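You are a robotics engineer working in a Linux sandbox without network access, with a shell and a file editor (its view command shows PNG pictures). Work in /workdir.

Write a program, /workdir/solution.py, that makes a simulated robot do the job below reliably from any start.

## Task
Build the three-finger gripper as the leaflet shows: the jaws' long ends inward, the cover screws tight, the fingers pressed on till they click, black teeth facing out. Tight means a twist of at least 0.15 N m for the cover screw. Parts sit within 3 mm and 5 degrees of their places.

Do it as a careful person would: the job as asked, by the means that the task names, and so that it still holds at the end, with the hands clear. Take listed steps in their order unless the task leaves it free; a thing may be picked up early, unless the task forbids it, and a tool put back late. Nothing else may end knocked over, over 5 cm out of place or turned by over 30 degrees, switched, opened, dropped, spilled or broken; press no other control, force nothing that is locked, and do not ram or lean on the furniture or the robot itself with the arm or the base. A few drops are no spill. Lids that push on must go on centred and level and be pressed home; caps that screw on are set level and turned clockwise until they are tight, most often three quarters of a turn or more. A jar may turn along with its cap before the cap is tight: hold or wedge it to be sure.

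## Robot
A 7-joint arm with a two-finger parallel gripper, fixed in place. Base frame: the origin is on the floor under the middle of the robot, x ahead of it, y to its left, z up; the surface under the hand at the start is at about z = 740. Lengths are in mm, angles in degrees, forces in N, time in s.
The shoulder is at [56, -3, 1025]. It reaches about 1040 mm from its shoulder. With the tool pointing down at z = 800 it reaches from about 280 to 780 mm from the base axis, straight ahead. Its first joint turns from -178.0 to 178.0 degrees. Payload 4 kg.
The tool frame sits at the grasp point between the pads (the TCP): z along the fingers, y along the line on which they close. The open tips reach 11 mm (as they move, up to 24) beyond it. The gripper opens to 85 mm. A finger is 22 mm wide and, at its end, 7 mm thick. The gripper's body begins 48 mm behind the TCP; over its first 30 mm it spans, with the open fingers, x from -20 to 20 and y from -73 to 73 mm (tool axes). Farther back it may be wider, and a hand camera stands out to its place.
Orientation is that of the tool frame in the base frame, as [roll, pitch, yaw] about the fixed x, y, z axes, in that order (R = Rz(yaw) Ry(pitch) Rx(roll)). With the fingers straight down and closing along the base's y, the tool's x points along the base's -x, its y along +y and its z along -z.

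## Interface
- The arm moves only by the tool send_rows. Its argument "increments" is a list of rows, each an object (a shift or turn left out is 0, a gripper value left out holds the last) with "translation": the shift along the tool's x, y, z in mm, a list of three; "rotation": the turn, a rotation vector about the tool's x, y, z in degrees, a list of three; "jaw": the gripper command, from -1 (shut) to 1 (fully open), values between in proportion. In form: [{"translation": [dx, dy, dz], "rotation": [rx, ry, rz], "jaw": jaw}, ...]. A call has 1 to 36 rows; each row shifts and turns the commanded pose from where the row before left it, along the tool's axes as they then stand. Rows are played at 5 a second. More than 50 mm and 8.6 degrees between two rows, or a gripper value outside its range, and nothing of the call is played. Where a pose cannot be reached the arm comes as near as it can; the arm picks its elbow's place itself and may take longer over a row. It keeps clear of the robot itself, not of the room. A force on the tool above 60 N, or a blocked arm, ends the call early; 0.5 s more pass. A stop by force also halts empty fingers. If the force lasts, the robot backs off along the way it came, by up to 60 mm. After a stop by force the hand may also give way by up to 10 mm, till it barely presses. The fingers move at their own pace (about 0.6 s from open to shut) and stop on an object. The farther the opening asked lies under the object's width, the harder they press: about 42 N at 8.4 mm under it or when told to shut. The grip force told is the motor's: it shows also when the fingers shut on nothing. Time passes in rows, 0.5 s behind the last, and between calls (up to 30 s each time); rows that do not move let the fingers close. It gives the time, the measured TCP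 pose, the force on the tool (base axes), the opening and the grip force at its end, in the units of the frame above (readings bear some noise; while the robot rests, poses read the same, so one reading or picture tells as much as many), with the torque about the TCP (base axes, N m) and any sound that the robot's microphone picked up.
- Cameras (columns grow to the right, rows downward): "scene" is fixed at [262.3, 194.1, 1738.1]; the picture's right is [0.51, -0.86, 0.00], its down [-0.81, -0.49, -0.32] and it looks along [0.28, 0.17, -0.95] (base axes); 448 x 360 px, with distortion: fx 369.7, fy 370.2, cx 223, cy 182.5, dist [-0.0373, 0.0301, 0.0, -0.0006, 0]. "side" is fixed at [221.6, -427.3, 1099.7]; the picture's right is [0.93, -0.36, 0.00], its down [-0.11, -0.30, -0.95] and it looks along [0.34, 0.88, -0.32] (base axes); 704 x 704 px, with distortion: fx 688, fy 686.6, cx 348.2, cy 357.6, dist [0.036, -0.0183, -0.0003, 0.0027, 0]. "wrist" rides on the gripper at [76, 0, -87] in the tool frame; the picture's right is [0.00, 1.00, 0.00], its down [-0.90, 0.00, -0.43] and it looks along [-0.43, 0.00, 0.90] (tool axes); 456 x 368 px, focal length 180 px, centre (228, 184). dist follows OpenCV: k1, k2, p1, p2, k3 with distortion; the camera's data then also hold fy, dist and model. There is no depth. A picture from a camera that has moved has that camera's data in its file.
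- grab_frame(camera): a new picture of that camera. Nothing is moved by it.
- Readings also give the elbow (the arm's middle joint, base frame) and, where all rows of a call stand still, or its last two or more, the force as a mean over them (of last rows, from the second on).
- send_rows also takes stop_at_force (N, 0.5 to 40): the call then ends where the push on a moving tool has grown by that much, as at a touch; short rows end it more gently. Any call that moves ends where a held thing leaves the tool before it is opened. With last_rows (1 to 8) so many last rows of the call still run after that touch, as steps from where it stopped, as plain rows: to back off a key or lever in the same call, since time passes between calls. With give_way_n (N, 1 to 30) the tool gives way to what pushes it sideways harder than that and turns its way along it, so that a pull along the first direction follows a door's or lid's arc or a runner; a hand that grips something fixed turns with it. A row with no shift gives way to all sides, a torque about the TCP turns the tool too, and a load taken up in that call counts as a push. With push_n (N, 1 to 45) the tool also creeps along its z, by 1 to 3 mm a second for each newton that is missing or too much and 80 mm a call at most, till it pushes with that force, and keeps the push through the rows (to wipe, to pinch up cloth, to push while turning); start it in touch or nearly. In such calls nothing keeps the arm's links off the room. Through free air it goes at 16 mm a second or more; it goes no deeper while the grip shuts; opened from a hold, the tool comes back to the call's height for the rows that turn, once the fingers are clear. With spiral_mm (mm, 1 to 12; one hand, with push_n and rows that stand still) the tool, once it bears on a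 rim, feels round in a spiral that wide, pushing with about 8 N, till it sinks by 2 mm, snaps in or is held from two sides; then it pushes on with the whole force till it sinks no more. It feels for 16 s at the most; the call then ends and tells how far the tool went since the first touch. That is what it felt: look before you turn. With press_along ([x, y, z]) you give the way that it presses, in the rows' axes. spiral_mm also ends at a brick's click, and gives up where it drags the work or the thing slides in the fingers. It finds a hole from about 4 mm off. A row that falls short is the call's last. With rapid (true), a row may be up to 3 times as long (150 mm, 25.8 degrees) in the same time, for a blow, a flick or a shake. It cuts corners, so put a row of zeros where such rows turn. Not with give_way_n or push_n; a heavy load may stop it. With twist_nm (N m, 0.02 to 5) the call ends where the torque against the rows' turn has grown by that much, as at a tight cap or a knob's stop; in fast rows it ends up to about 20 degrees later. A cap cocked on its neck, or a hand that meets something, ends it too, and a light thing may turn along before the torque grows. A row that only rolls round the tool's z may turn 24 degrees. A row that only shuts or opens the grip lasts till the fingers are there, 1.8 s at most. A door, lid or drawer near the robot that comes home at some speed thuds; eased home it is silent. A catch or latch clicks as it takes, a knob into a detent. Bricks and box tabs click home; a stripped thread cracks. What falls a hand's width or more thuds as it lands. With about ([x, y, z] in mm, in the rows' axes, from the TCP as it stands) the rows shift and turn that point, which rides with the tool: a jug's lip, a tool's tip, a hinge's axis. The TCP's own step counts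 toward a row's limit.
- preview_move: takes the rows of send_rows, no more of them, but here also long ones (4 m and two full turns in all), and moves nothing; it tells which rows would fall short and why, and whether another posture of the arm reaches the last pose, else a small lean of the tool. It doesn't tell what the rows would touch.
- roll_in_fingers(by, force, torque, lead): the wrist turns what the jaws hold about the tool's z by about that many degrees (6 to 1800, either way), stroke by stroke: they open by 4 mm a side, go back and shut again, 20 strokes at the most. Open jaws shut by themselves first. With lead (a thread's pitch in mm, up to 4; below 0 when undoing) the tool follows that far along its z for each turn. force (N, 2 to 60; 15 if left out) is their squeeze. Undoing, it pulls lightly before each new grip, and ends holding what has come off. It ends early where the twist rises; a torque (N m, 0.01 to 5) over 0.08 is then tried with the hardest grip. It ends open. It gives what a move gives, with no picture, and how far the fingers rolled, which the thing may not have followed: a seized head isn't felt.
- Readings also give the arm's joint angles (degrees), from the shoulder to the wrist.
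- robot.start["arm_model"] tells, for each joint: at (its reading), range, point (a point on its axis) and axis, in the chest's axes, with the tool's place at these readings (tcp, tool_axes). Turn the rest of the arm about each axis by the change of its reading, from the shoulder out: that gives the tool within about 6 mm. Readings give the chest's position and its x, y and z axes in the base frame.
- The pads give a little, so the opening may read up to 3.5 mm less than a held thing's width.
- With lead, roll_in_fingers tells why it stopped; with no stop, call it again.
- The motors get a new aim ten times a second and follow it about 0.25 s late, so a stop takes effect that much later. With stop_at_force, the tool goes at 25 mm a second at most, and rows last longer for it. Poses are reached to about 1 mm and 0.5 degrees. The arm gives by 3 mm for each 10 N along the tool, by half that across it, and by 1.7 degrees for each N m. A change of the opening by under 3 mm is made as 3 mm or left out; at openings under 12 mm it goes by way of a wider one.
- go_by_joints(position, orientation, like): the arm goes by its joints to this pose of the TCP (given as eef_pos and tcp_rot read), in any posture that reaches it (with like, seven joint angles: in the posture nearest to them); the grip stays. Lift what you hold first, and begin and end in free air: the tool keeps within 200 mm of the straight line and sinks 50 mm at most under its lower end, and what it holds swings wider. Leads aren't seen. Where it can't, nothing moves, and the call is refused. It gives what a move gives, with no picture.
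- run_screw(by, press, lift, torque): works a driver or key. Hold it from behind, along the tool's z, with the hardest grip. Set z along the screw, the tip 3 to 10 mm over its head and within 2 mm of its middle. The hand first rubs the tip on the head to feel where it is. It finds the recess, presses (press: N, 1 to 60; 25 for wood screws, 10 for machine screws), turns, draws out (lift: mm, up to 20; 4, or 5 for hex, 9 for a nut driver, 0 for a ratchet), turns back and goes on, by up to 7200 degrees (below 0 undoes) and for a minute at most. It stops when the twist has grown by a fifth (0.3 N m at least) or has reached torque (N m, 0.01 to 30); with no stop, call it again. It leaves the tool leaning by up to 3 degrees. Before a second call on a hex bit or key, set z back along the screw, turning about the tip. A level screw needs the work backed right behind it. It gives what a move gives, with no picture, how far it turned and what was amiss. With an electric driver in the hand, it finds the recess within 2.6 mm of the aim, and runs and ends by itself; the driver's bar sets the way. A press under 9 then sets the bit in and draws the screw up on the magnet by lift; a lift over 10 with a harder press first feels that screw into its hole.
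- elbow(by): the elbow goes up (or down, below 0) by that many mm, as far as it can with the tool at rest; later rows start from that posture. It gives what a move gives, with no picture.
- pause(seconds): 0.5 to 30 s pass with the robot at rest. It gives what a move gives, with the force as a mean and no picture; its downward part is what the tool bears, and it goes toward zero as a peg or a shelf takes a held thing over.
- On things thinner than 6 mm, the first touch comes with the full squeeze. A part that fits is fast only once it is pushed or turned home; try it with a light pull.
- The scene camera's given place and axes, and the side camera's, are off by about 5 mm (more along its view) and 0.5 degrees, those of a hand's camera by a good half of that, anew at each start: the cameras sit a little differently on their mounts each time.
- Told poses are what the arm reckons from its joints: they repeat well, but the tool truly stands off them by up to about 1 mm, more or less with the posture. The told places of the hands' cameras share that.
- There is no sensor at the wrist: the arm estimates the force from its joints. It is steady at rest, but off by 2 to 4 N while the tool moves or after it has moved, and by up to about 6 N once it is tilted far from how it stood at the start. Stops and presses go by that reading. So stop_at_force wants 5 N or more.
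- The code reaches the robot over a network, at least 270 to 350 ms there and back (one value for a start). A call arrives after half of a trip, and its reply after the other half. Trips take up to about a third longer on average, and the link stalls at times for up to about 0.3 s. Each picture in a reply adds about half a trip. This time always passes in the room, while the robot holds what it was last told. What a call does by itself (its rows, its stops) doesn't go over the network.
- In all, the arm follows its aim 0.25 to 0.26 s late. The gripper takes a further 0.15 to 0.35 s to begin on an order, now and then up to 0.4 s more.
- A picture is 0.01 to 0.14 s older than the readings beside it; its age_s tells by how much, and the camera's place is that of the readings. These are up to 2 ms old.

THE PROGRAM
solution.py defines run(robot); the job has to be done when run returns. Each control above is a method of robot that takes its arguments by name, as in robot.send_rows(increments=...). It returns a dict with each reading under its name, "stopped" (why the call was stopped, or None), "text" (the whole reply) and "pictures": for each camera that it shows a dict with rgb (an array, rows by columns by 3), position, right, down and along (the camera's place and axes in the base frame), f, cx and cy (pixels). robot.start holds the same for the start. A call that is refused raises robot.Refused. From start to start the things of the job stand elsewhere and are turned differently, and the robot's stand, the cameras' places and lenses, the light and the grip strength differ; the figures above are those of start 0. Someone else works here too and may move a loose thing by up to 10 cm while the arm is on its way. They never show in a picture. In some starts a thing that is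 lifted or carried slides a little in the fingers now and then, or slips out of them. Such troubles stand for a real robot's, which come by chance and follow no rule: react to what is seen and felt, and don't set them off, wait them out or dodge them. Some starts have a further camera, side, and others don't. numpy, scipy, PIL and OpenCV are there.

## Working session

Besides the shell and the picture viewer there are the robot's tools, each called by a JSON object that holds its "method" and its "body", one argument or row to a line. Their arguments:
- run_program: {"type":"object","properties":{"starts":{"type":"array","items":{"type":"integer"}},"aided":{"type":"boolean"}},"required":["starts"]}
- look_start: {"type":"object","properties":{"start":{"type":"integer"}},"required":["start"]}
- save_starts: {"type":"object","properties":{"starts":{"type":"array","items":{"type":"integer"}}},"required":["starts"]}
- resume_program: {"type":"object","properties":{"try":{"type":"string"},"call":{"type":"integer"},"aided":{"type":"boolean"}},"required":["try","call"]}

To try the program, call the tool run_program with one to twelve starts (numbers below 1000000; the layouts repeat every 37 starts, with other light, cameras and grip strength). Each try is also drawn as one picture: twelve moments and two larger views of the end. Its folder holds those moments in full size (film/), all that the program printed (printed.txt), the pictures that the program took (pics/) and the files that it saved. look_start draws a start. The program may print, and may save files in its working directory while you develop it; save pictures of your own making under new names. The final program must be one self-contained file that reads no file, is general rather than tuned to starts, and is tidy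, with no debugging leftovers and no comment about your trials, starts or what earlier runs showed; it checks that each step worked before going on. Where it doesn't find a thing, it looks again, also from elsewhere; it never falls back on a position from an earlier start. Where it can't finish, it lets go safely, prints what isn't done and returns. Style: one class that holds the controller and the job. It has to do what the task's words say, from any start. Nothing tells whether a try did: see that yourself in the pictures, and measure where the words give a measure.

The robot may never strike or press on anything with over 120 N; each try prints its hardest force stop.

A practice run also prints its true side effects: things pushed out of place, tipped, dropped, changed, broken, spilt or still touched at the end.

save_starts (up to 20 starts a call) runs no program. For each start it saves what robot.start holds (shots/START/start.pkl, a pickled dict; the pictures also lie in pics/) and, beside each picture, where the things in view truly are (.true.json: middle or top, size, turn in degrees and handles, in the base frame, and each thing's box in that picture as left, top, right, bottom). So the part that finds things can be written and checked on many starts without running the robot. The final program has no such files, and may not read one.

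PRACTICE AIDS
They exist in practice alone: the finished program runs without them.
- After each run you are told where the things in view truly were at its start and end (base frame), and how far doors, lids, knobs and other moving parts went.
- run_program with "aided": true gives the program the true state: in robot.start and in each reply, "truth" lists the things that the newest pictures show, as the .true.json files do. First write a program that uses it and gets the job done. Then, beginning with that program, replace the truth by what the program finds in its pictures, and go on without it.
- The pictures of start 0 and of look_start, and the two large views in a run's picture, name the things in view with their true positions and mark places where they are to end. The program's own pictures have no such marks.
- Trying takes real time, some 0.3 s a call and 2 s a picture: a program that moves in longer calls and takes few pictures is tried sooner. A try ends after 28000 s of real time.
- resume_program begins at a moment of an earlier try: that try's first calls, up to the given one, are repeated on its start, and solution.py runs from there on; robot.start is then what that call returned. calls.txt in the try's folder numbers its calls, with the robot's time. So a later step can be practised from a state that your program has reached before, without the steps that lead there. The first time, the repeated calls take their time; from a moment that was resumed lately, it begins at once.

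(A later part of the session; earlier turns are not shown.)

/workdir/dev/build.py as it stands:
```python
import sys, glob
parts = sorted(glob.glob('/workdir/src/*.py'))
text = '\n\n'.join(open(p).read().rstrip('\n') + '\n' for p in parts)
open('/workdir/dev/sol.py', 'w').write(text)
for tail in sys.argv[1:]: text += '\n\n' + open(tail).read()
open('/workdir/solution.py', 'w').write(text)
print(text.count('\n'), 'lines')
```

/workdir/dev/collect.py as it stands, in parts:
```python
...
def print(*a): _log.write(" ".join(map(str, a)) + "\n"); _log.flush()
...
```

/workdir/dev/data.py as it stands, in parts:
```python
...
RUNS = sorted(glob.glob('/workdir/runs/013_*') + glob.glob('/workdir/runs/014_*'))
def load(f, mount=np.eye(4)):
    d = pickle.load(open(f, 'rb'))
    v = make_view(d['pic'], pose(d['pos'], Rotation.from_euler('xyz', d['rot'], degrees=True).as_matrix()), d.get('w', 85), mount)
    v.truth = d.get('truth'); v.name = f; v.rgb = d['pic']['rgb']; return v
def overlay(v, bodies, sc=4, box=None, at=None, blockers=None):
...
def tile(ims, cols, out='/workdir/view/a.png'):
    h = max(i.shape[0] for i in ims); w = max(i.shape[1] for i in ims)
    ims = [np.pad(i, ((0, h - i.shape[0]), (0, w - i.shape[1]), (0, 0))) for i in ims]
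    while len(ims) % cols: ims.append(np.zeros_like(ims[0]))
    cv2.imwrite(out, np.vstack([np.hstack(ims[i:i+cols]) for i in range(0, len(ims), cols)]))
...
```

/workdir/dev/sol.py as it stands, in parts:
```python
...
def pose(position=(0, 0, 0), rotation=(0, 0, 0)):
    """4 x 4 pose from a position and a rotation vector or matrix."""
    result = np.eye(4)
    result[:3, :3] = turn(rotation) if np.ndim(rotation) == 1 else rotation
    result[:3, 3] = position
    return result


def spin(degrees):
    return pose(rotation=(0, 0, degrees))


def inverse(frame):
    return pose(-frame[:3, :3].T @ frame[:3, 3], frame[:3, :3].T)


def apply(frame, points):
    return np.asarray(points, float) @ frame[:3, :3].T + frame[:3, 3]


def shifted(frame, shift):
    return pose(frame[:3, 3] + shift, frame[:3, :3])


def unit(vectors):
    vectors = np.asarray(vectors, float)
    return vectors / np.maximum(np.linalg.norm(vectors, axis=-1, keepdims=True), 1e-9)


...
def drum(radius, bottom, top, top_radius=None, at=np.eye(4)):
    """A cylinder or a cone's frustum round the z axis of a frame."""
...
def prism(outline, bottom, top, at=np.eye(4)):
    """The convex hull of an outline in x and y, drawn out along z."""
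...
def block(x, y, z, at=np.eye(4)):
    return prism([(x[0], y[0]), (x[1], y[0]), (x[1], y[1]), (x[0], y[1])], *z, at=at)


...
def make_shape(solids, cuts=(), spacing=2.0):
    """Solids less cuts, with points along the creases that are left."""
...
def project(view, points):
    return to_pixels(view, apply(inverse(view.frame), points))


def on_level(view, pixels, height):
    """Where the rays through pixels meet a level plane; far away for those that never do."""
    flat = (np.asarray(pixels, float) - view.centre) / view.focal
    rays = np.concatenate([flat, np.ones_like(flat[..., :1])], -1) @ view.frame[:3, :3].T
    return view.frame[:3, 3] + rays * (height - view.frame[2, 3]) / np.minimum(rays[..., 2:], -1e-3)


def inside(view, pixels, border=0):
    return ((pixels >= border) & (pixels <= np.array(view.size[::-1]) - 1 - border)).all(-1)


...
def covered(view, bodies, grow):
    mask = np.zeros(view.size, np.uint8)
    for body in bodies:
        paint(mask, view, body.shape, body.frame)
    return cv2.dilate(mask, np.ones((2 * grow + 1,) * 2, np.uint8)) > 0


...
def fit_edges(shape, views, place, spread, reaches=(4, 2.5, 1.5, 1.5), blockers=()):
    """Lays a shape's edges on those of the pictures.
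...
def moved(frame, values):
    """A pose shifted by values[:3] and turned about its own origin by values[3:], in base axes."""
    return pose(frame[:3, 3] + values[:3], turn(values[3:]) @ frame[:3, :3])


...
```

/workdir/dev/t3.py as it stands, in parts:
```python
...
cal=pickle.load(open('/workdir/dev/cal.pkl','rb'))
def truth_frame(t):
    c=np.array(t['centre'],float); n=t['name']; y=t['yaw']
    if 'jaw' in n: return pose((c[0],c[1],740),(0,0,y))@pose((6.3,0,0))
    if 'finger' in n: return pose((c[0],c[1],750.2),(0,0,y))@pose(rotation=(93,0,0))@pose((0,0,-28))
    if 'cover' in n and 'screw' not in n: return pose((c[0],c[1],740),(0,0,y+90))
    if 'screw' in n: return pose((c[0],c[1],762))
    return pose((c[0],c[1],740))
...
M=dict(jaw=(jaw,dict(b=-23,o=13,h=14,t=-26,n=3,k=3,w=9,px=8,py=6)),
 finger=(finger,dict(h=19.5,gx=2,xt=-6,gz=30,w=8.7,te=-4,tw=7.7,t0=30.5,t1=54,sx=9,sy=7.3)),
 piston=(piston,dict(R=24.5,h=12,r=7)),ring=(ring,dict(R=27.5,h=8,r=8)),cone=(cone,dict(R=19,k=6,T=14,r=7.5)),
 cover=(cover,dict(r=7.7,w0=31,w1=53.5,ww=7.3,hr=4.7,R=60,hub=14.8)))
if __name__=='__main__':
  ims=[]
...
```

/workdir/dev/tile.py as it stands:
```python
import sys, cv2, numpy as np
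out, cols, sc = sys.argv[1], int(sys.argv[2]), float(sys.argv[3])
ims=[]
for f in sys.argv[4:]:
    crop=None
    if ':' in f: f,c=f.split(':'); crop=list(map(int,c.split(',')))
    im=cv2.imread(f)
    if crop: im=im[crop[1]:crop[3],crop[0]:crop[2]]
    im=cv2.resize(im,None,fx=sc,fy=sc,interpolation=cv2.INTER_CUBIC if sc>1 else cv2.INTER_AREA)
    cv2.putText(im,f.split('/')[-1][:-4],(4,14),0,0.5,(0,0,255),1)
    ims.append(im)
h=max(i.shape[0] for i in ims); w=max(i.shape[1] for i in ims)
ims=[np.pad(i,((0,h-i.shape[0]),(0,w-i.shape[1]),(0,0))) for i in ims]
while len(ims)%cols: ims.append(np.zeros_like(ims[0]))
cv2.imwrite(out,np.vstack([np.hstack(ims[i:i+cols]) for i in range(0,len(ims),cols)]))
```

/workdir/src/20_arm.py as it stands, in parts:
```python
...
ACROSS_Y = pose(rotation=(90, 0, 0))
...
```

View /workdir/view/a.png

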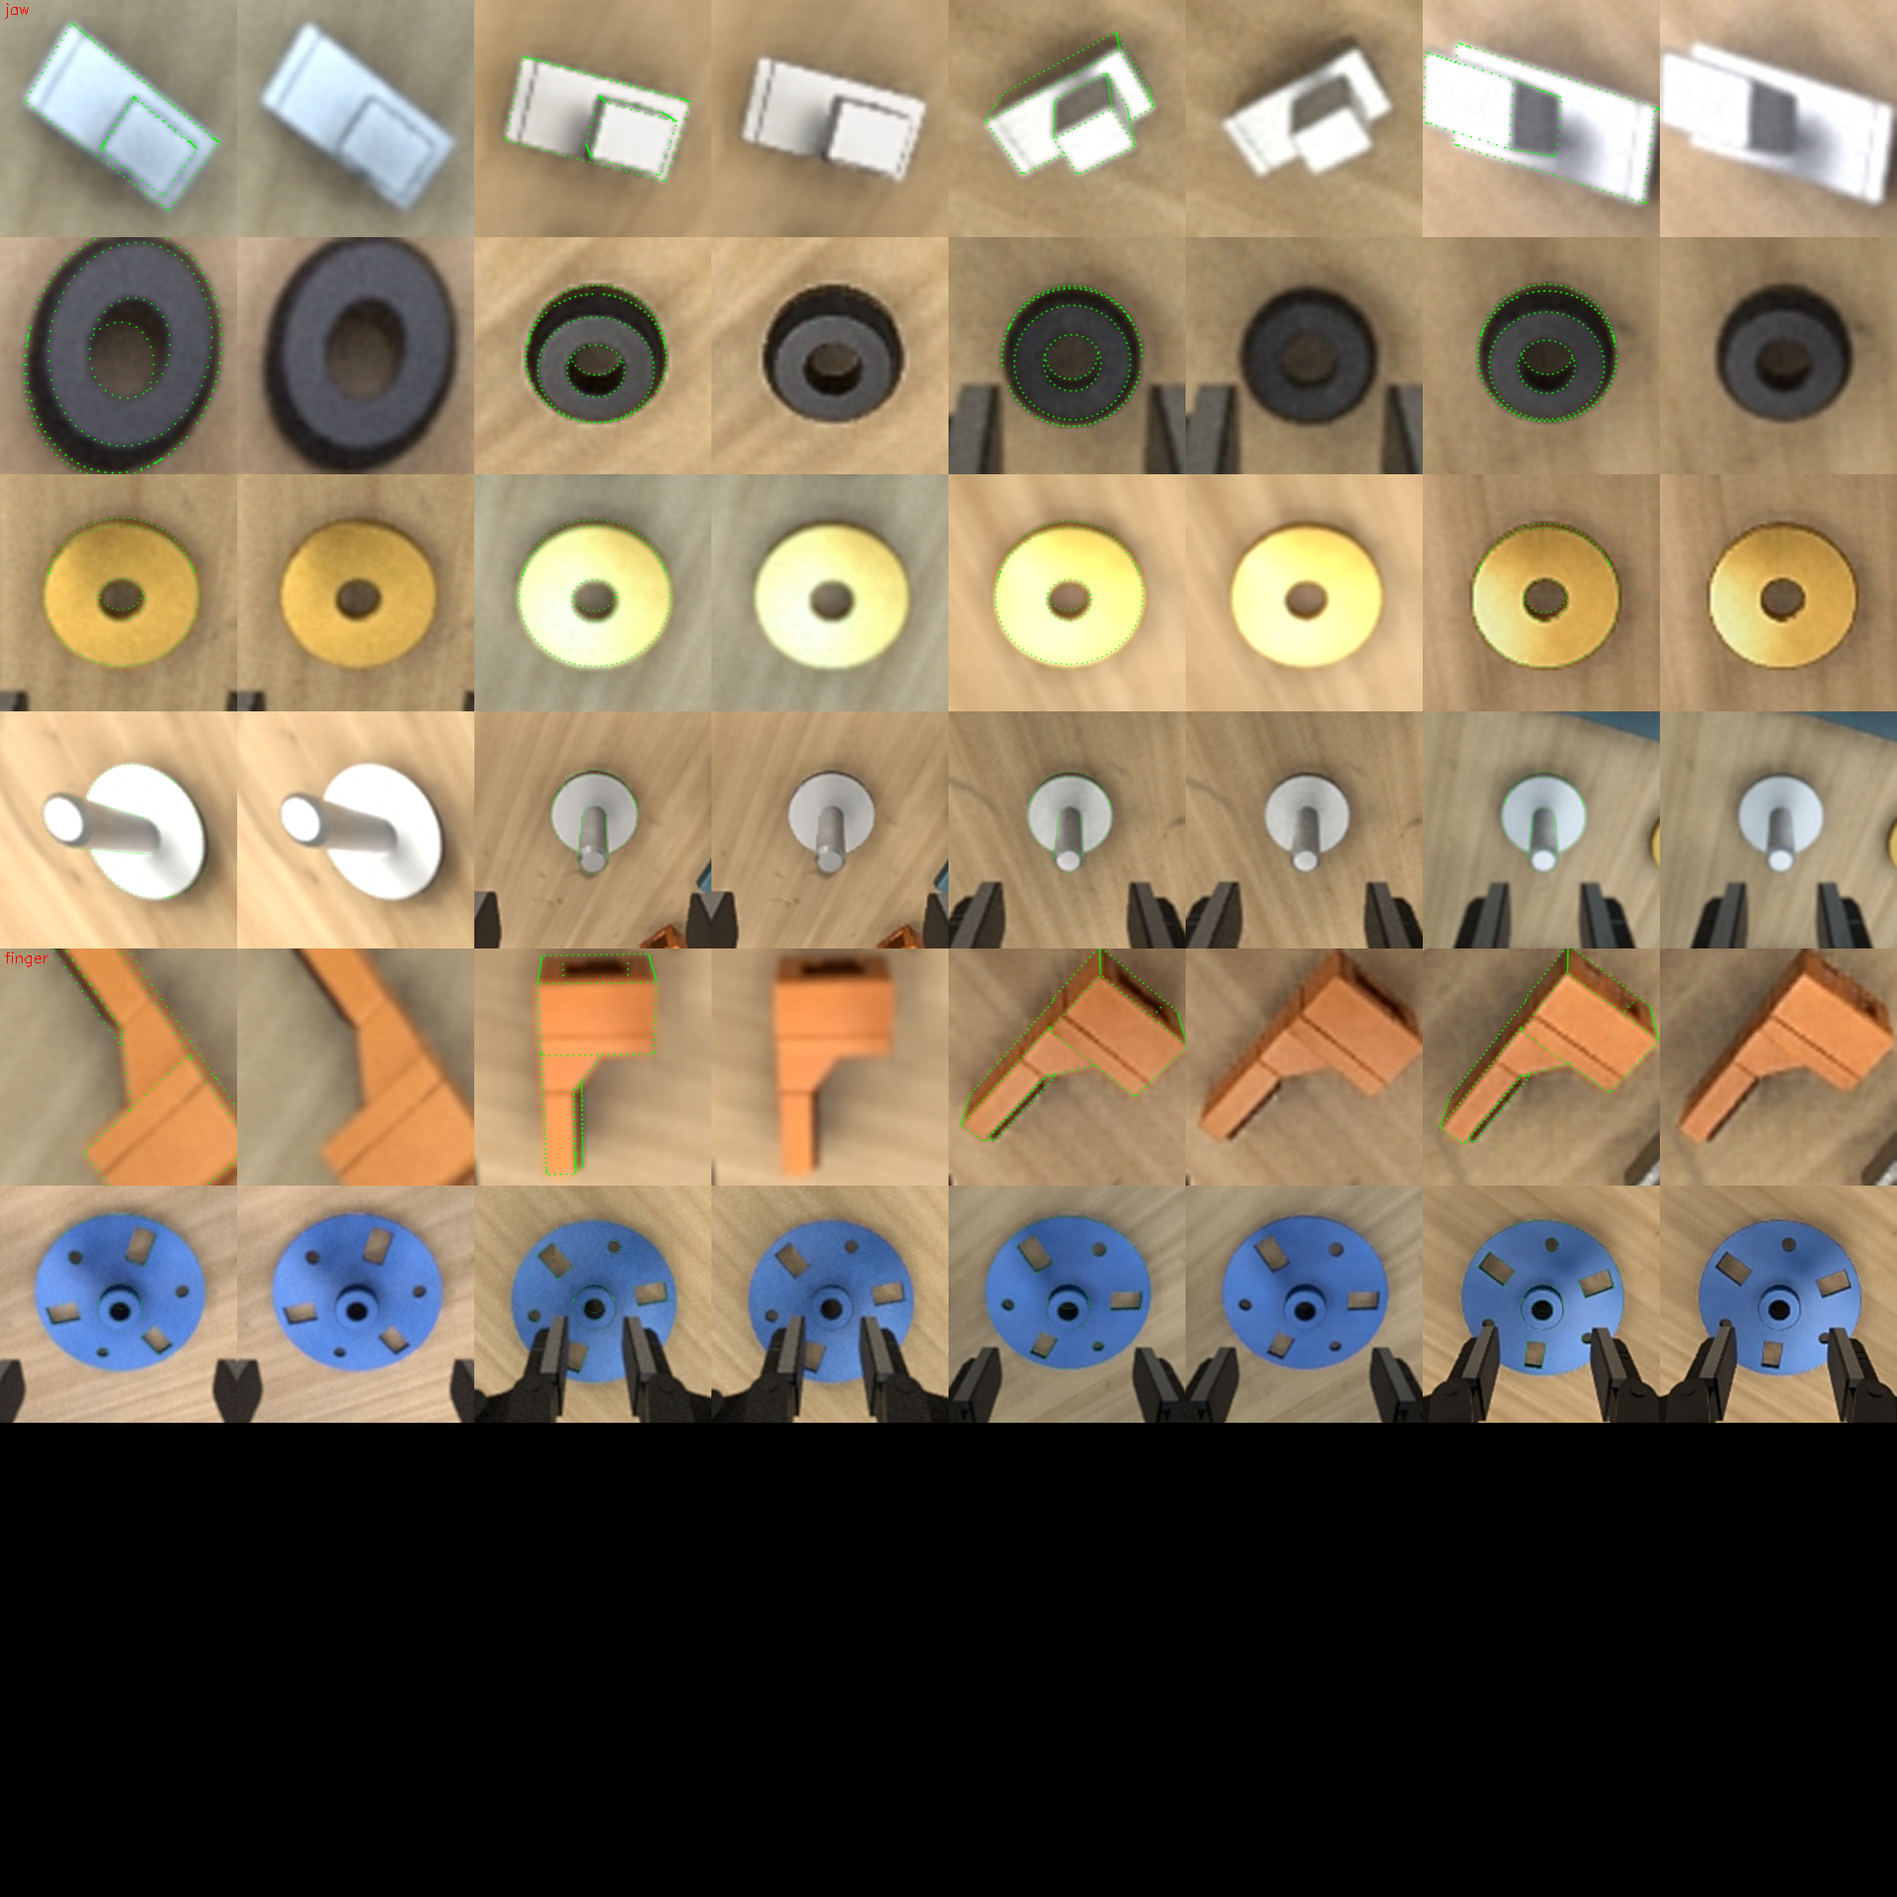

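```bash
cd /workdir; cat > dev/t4.py <<'E'
from t3 import *
def groups(word):
    out=[]
    for r in RUNS:
        m,F=cal[r]; g={}
        for f in sorted(glob.glob(r+'/*.pkl')):
            if 'survey' in f and word!='rack': continue
            v=load(f,m)
            if word in('housing','rack'):
                T=F if word=='housing' else F@pose((125,-194,0))
                if inside(v,project(v,T[:3,3]),40) and (word=='rack' or 'housing' in f or 'touch' in f) and project(v,T[:3,3])[1]<230: g.setdefault(0,(T,[]))[1].append(v)
                continue
            for t in v.truth:
                if t['name'].split()[-1]!=word: continue
                T=truth_frame(t); q=apply(inverse(v.frame),T[:3,3]); px=project(v,T[:3,3])
                if inside(v,px,30) and px[1]<215 and np.linalg.norm(q)<300 and np.linalg.norm((T-F)[:2,3])>115: g.setdefault(tuple(t['centre']),(T,[]))[1].append(v)
        out+=[x for x in g.values() if len(x[1])>=3]
    return sorted(out,key=lambda x:-len(x[1]))[:7]
def ring(P): return make_shape([drum(P['R'],0,P['h'])],[drum(P['r'],0,P['h'])])
def screw(P): return make_shape([drum(P['R'],P['z0'],P['z1'])],[drum(P['r'],P['z1']-3,23)],1.2)
def housing(P):
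    cuts=[drum(P['r1'],P['z1'],72),drum(P['r2'],32,P['z1'])]
    for k in range(3): cuts+=[block((10,P['pr']),(-P['pw'],P['pw']),(58,72),spin(120*k)),drum(P['hr'],58,72,at=spin(120*k+60)@pose((44,0,0)))]
    return make_shape([block((-P['p'],P['p']),(-P['p'],P['p']),(0,P['ph'])),drum(P['R'],P['ph'],72)]+[drum(P['br'],P['ph'],P['bh'],at=spin(90*k)@pose((P['b'],P['b'],0))) for k in range(4)],cuts,2.5)
def rack(P): return make_shape([block((-P['w'],P['w']),(P['y0'],P['y1']),(0,P['h'])),block((-P['fw'],P['fw']),(P['f0'],P['f1']),(0,P['fh'])),block((-P['kx'],P['kx']),(-98-P['ky'],-98+P['ky']),(P['k0'],P['k1']))],spacing=3)
M.update(screw=(screw,dict(R=6.5,z0=14,z1=22,r=3.2)),housing=(housing,dict(r1=28.3,z1=50,r2=25.2,pr=56,pw=9.7,hr=3.9,p=78,ph=10,R=60,br=6,bh=15,b=65)),
  rack=(rack,dict(w=14,y0=-118,y1=60,h=35,fw=13,f0=-134,f1=76,fh=3,kx=38,ky=8,k0=100,k1=115)))
M['jaw'][1].update(b=-22,py=5.7,px=7.7); M['finger'][1].update(h=19,w=8.4)
ims=[]
for word in sys.argv[1:]:
    build,P=M[word]; G=groups(word)
    if word in('housing','rack'): G=G[:3]
    def score(P,reaches=(1.5,),keep=False):
        sh=build(P); tot=[]
        for i,(T,vs) in enumerate(G):
            r=fit_edges(sh,vs,lambda x,_:moved(T,np.r_[x[:2],0,0,0,x[2]]),[3,3,4],reaches); tot.append(r.support)
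            if keep: G[i]=(moved(T,np.r_[r.values[:2],0,0,0,r.values[2]]),vs)
        return np.mean(tot)
    score(P,(4,2.5,1.5,1.5),True)
    for st in ((2,0.8) if word=='rack' else (0.5,0.25)):
        best=score(P,keep=True); best=score(P)
        for k in P:
            for d in (st,-st):
                for _ in range(4):
                    s=score({**P,k:P[k]+d})
                    if s<=best+0.0007: break
                    best=s; P[k]+=d
    print(word,len(G),round(best,2),{k:round(x,2) for k,x in P.items()},flush=True); sh=build(P)
    if word in('housing','rack'):
        for T,vs in G[:2]:
            vs=sorted(vs,key=lambda v:np.linalg.norm((v.frame-T)[:3,3]))
            for v in vs[:2]: ims.append(overlay(v,[Record(shape=sh,frame=T)],2,240))
if ims: tile(ims,4,f'/workdir/view/{word}.png')
E
export OMP_NUM_THREADS=1 OPENBLAS_NUM_THREADS=1; (python3 dev/t4.py jaw cone ring piston screw rack & python3 dev/t4.py finger cover housing; wait); python3 dev/tile.py view/a.png 1 1 view/rack.png view/housing.png
```

```text
jaw 7 0.62 {'b': -21.0, 'o': 12.5, 'h': 14.5, 't': -26, 'n': 3, 'k': 3, 'w': 8.75, 'px': 7.7, 'py': 5.45}
cone 6 0.65 {'R': 18.75, 'k': 8.5, 'T': 15.0, 'r': 7.5}
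ring 7 0.71 {'R': 26.5, 'h': 8, 'r': 8}
finger 7 0.63 {'h': 18.5, 'gx': 2, 'xt': -6, 'gz': 29.75, 'w': 9.15, 'te': -4.25, 'tw': 8.45, 't0': 31.5, 't1': 54, 'sx': 9, 'sy': 7.3}
piston 7 0.67 {'R': 24.5, 'h': 12.5, 'r': 6.75}
screw 7 0.7 {'R': 6.25, 'z0': 14.75, 'z1': 22, 'r': 4.2}
cover 3 0.71 {'r': 7.2, 'w0': 31, 'w1': 53.5, 'ww': 7.3, 'hr': 4.7, 'R': 59.75, 'hub': 14.3}
rack 3 0.58 {'w': 14, 'y0': -112.8, 'y1': 60, 'h': 35.8, 'fw': 13.8, 'f0': -128, 'f1': 75.2, 'fh': 3.8, 'kx': 36.8, 'ky': 8, 'k0': 100, 'k1': 113}
housing 3 0.69 {'r1': 28.3, 'z1': 48.5, 'r2': 25.2, 'pr': 56, 'pw': 9.7, 'hr': 3.9, 'p': 78.25, 'ph': 9.25, 'R': 59.75, 'br': 5.5, 'bh': 15, 'b': 65}
```

View /workdir/view/a.png

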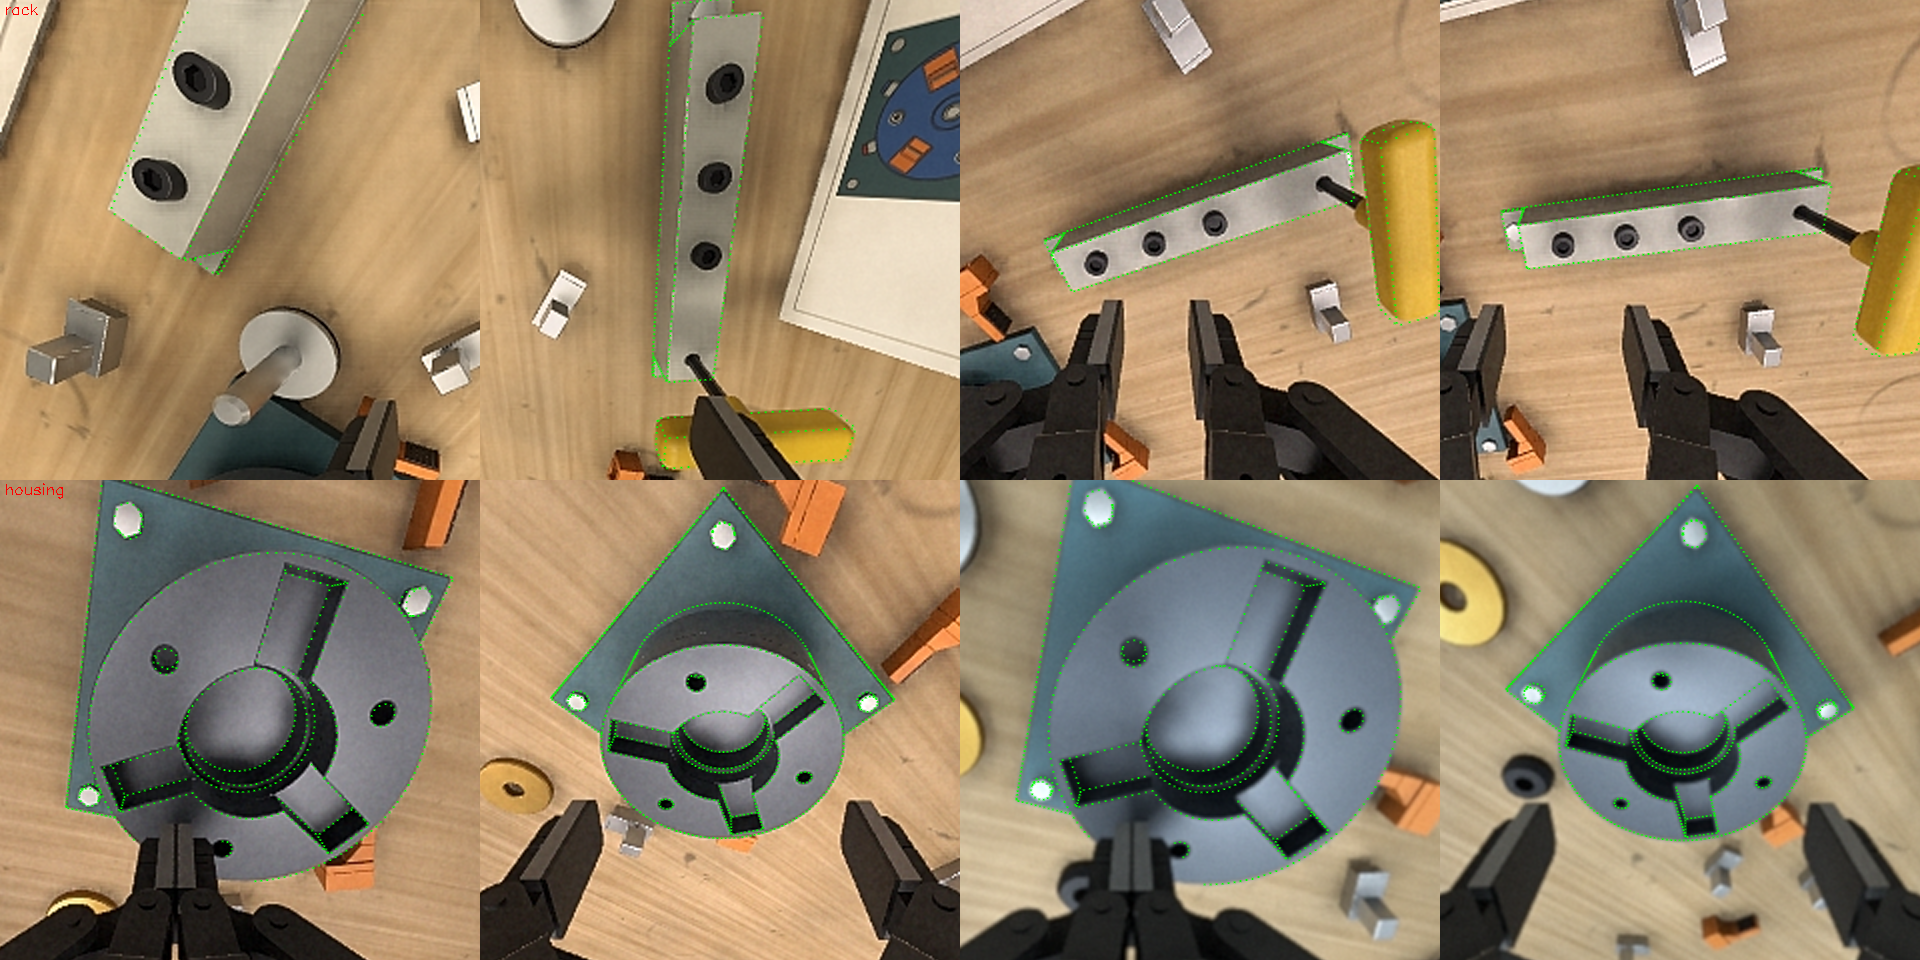

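```bash
cd /workdir; cat > src/30_parts.py <<'E'
# ---------------------------------------------------------------- the parts

TABLE = 740.0
HOUSING_TOP = 72.0
SCREW_PITCH = 1.25
UPRIGHT = (0, 0, -1)
X_AXIS, Y_AXIS, Z_AXIS = np.eye(3)
THIRDS = [spin(angle) for angle in (0, 120, 240)]
HOLES = [third @ spin(60) @ pose((44, 0, 0)) for third in THIRDS]
POSTS = [third @ pose((42, 0, 0)) for third in THIRDS]


def rest_pose(shape, down):
    """How a shape lies on a level top at height zero with one of its own directions pointing down."""
    axis = np.cross(unit(down), UPRIGHT)
    angle = np.degrees(np.arccos(np.dot(unit(down), UPRIGHT)))
    frame = pose(rotation=(unit(axis) if axis.any() else X_AXIS) * angle)
    return shifted(frame, -np.array([*apply(frame, shape.centre)[:2], apply(frame, shape.corners)[:, 2].min()]))


def pinch(point, axis, width, depths, cost=0.0):
    """A way to hold a part: the pads close on a point along an axis, their tips a depth beyond that point."""
    return Record(point=np.array(point, float), axis=axis, width=width, depths=depths, cost=cost)


def make_kind(name, shape, colours, count=1, period=360, falls=(), pinches=(), seats=(), entry=0.0, drop=0.0):
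    """period: the turn after which it looks the same, 0 if round; falls: how it may lie when not upright;
    seats: its places on the housing; entry: how far above a seat it first meets something;
    drop: how far above a seat the fingers have to let it go."""
    return Record(name=name, shape=shape, colours=colours, count=count, period=period, pinches=pinches, seats=seats,
                  rests=[rest_pose(shape, down) for down in (UPRIGHT, *falls)], entry=entry, drop=drop)


HOUSING = make_kind('housing', make_shape(
    [block((-78.2, 78.2), (-78.2, 78.2), (0, 9.5)), drum(59.8, 9.5, HOUSING_TOP),
     *(drum(5.5, 9.5, 15, at=spin(angle) @ pose((65, 65, 0))) for angle in range(0, 360, 90))],
    [drum(28.3, 49.5, 73), drum(25.2, 32, 50), *(block((10, 56), (-9.7, 9.7), (58, 73), third) for third in THIRDS),
     *(drum(3.9, 58, 73, at=hole) for hole in HOLES)], 2.5), ('teal', 'steel', 'black'))
FITTINGS = make_shape([drum(6.5, 58, 79, at=spin(angle) @ pose((0, 0, height), (0, 90, 0)))
                       for angle, height in ((155, 25), (205, 45))], spacing=3)
RACK = make_kind('rack', make_shape(
    [block((-14, 14), (-113, 60), (0, 36)), block((-14, 14), (-128, 75), (0, 4)),
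     drum(3.5, 36, 90, at=pose((0, -98, 0))), drum(7, 90, 100, at=pose((0, -98, 0))),
     block((-37, 37), (-106, -90), (100, 114))], spacing=3), ('steel', 'gold', 'black'))
RACK_SLOTS = [pose((0, offset, 22)) for offset in (36, 0, -36)]

PISTON = make_kind(
    'piston', make_shape([drum(24.5, 0, 12), drum(6.9, 12, 65)]), ('steel',), period=0, falls=[(0.957, 0, 0.29)],
    pinches=[pinch((0, 0, 55), None, 14, (12, 6, 2))], seats=[pose((0, 0, 32))], entry=40)
RING = make_kind(
    'gland ring', make_shape([drum(26.8, 0, 8)], [drum(8, -1, 9)]), ('gold',), period=0,
    pinches=[pinch((0, 0, 4), None, 55, (2.3, 1.5, 0.5, -0.5))], seats=[pose((0, 0, 50))], entry=47, drop=20)
CONE = make_kind(
    'cone', make_shape([drum(18.8, 0, 7), drum(18.8, 7, 14, 15)], [drum(7.5, -1, 15)], 1.5), ('black',), period=0,
    pinches=[pinch((0, 0, 3.5), None, 38, (1.8, 1, 0, -1))], seats=[pose((0, 0, 58))], entry=39, drop=12)
JAW = make_kind(
    'jaw', make_shape([prism([(-21.5, 0), (12.8, 0), (12.8, 14), (-26, 14), (-26, 11), (-21.5, 3)], -8.9, 8.9, ACROSS_Y),
                       block((-7.7, 7.7), (-5.7, 5.7), (14, 34))], spacing=1.5), ('steel',), count=3,
    falls=[(0, 1, 0), (0, -1, 0), (1, 0, 0), (-0.74, 0, 0.67)],
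    pinches=[pinch((0, 0, 26), Y_AXIS, 12, (8, 5, 2, -1)), pinch((0, 0, 26), X_AXIS, 16, (8, 5, 2, -1), 0.7),
             pinch((-4, 0, 7), Y_AXIS, 18, (8, 4, 1), 2)],
    seats=[shifted(post, (0, 0, 58)) for post in POSTS], entry=14)
COVER = make_kind(
    'cover', make_shape([drum(59.8, 0, 6), drum(14.7, 6, 20)],
                        [drum(7.4, -1, 21), *(block((31, 53.5), (-7.3, 7.3), (-1, 7), third) for third in THIRDS),
                         *(drum(4.7, -1, 7, at=hole) for hole in HOLES)]), ('blue',), period=120,
    pinches=[pinch((0, 0, 14), None, 30, (6, 4, 2, 0))], seats=[pose((0, 0, HOUSING_TOP))], entry=25)
SCREW = make_kind(
    'screw', make_shape([drum(3.9, 0, 14), drum(6.3, 14, 22)], [drum(3.6, 18, 23)], 1.2), ('black',), count=3, period=0,
    falls=[(0.985, 0, -0.17), (0, 0, 1)], pinches=[pinch((0, 0, 18), None, 13, (4, 2, 0.5, -1))],
    seats=[shifted(hole, (0, 0, 71)) for hole in HOLES], entry=7)
FINGER = make_kind(
    'finger', make_shape([block((-14, 14), (-11, 11), (0, 18.8)), block((-14, -6), (-8.8, 8.8), (30, 56)),
                          prism([(-14, 18.8), (2, 18.8), (-6, 30), (-14, 30)], -8.8, 8.8, ACROSS_Y),
                          block((-6, -4.1), (-8, 8), (30.5, 54.3))], [block((-8.8, 8.8), (-7.2, 7.2), (-1, 14))], 1.5),
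    ('orange',), count=3, falls=[(0, -1, 0.055), (0, 1, 0.055), (-1, 0, 0), (0.89, 0, 0.455)],
    pinches=[pinch((-2, 0, 10), Y_AXIS, 22, (5, 2, -1)), pinch((0, 0, 9), X_AXIS, 28, (7, 4, 1, -2), 0.3),
             pinch((-9, 0, 28), Z_AXIS, 56, (7, 4, 1, -2), 1.5), pinch((-9, 0, 43), X_AXIS, 10, (7, 4, 1, -2), 2)],
    seats=[shifted(post, (0, 0, 78)) for post in POSTS], entry=14)
LOOSE = [COVER, FINGER, RING, PISTON, CONE, JAW]
E
python3 dev/build.py; cat > dev/t5.py <<'E'
from t3 import *
K=dict(jaw=JAW,finger=FINGER,piston=PISTON,ring=RING,cone=CONE,cover=COVER,screw=SCREW)
def bodies_of(v,F):
    return [Record(shape=K[t['name'].split()[-1]].shape,frame=truth_frame(t),kind=K[t['name'].split()[-1]]) for t in v.truth if t['name'].split()[-1] in K]+[Record(shape=HOUSING.shape,frame=F,kind=HOUSING),Record(shape=RACK.shape,frame=F@pose((125,-194,0)),kind=RACK)]
def feats(v):
    L=np.log(v.image+8); return np.stack([L[...,0]-L[...,1],L[...,2]-L[...,1],L.mean(-1)],-1)
if __name__=='__main__':
  rng=np.random.default_rng(0); D={}; W=[]
  for r in RUNS:
    m,F=cal[r]
    for f in sorted(glob.glob(r+'/*.pkl')):
        v=load(f,m); B=bodies_of(v,F); X=feats(v); hand=covered(v,[v.hand],3)
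        g=apply(inverse(F),on_level(v,np.stack(np.meshgrid(np.arange(456),np.arange(368)),-1),740))
        free=~hand&~covered(v,B,3)
        wood=free&(g[...,0]>-260)&(g[...,0]<130)&(abs(g[...,1])<480)
        if wood.sum()<3000: continue
        w=np.median(X[wood],0); W.append(w)
        def add(k,mask,n=150):
            x=X[mask]-w
            if len(x): D.setdefault(k,[]).append(x[rng.integers(0,len(x),min(n,len(x)))])
        add('wood',wood,600); add('near',wood&covered(v,B,6),200)
        for b in B:
            k=(cv2.erode(covered(v,[b],0).astype(np.uint8),np.ones((3,3)))>0)&~hand&~covered(v,[o for o in B if o is not b],1)
            if b.kind is HOUSING:
                body=covered(v,[Record(shape=Record(solids=HOUSING.shape.solids[1:]),frame=F)],2); add('plate',k&~body); add('body',k&covered(v,[Record(shape=Record(solids=HOUSING.shape.solids[1:2]),frame=F)],0))
            else: add(b.kind.name,k)
  D={k:np.vstack(x) for k,x in D.items()}; pickle.dump(D,open('/workdir/dev/col.pkl','wb')); W=np.array(W)
  print('wood abs',np.percentile(W,[0,2,50,98,100],axis=0))
  ims=[]
  for k,x in D.items():
    print(k,np.median(x,0),x.std(0))
    a=np.histogram2d(x[:,1],x[:,0],[100,100],[[-1.3,1.3],[-1.3,1.3]])[0]; b=np.histogram2d(x[:,2],x[:,1]-x[:,0],[100,100],[[-2.6,1],[-2,2]])[0]
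    im=np.vstack([cv2.resize((np.log1p(h)/np.log1p(h.max())*255).astype(np.uint8),(260,260),interpolation=0) for h in (a,b)]); im=cv2.applyColorMap(im,cv2.COLORMAP_INFERNO); im[:,130]=im[130]=im[260+188]=90
    ims.append(cv2.putText(im,k,(3,14),0,.5,(255,255,255)))
  tile(ims,6)
E
python3 dev/t5.py
```

```text
498 lines
wood abs [[ 0.04 -0.34  4.95]
 [ 0.04 -0.33  4.99]
 [ 0.16 -0.27  5.13]
 [ 0.21 -0.16  5.3 ]
 [ 0.21 -0.16  5.37]]
wood [ 0. -0. -0.] [0.01 0.02 0.09]
near [ 0.   -0.   -0.08] [0.01 0.02 0.12]
piston [-0.15  0.24  0.07] [0.05 0.08 0.37]
cone [-0.1   0.23 -1.1 ] [0.08 0.13 0.44]
cover [-0.51  0.67 -0.4 ] [0.17 0.17 0.3 ]
finger [ 0.29 -0.31 -0.26] [0.11 0.19 0.49]
plate [-0.37  0.3  -0.51] [0.11 0.07 0.24]
body [-0.2   0.31 -0.63] [0.09 0.05 0.47]
gland ring [ 0.05 -0.33 -0.1 ] [0.09 0.16 0.36]
jaw [-0.12  0.21 -0.13] [0.06 0.09 0.36]
rack [-0.12  0.17 -0.17] [0.06 0.3  0.28]
screw [ 0.01 -0.01 -1.15] [0. 0. 0.]
```

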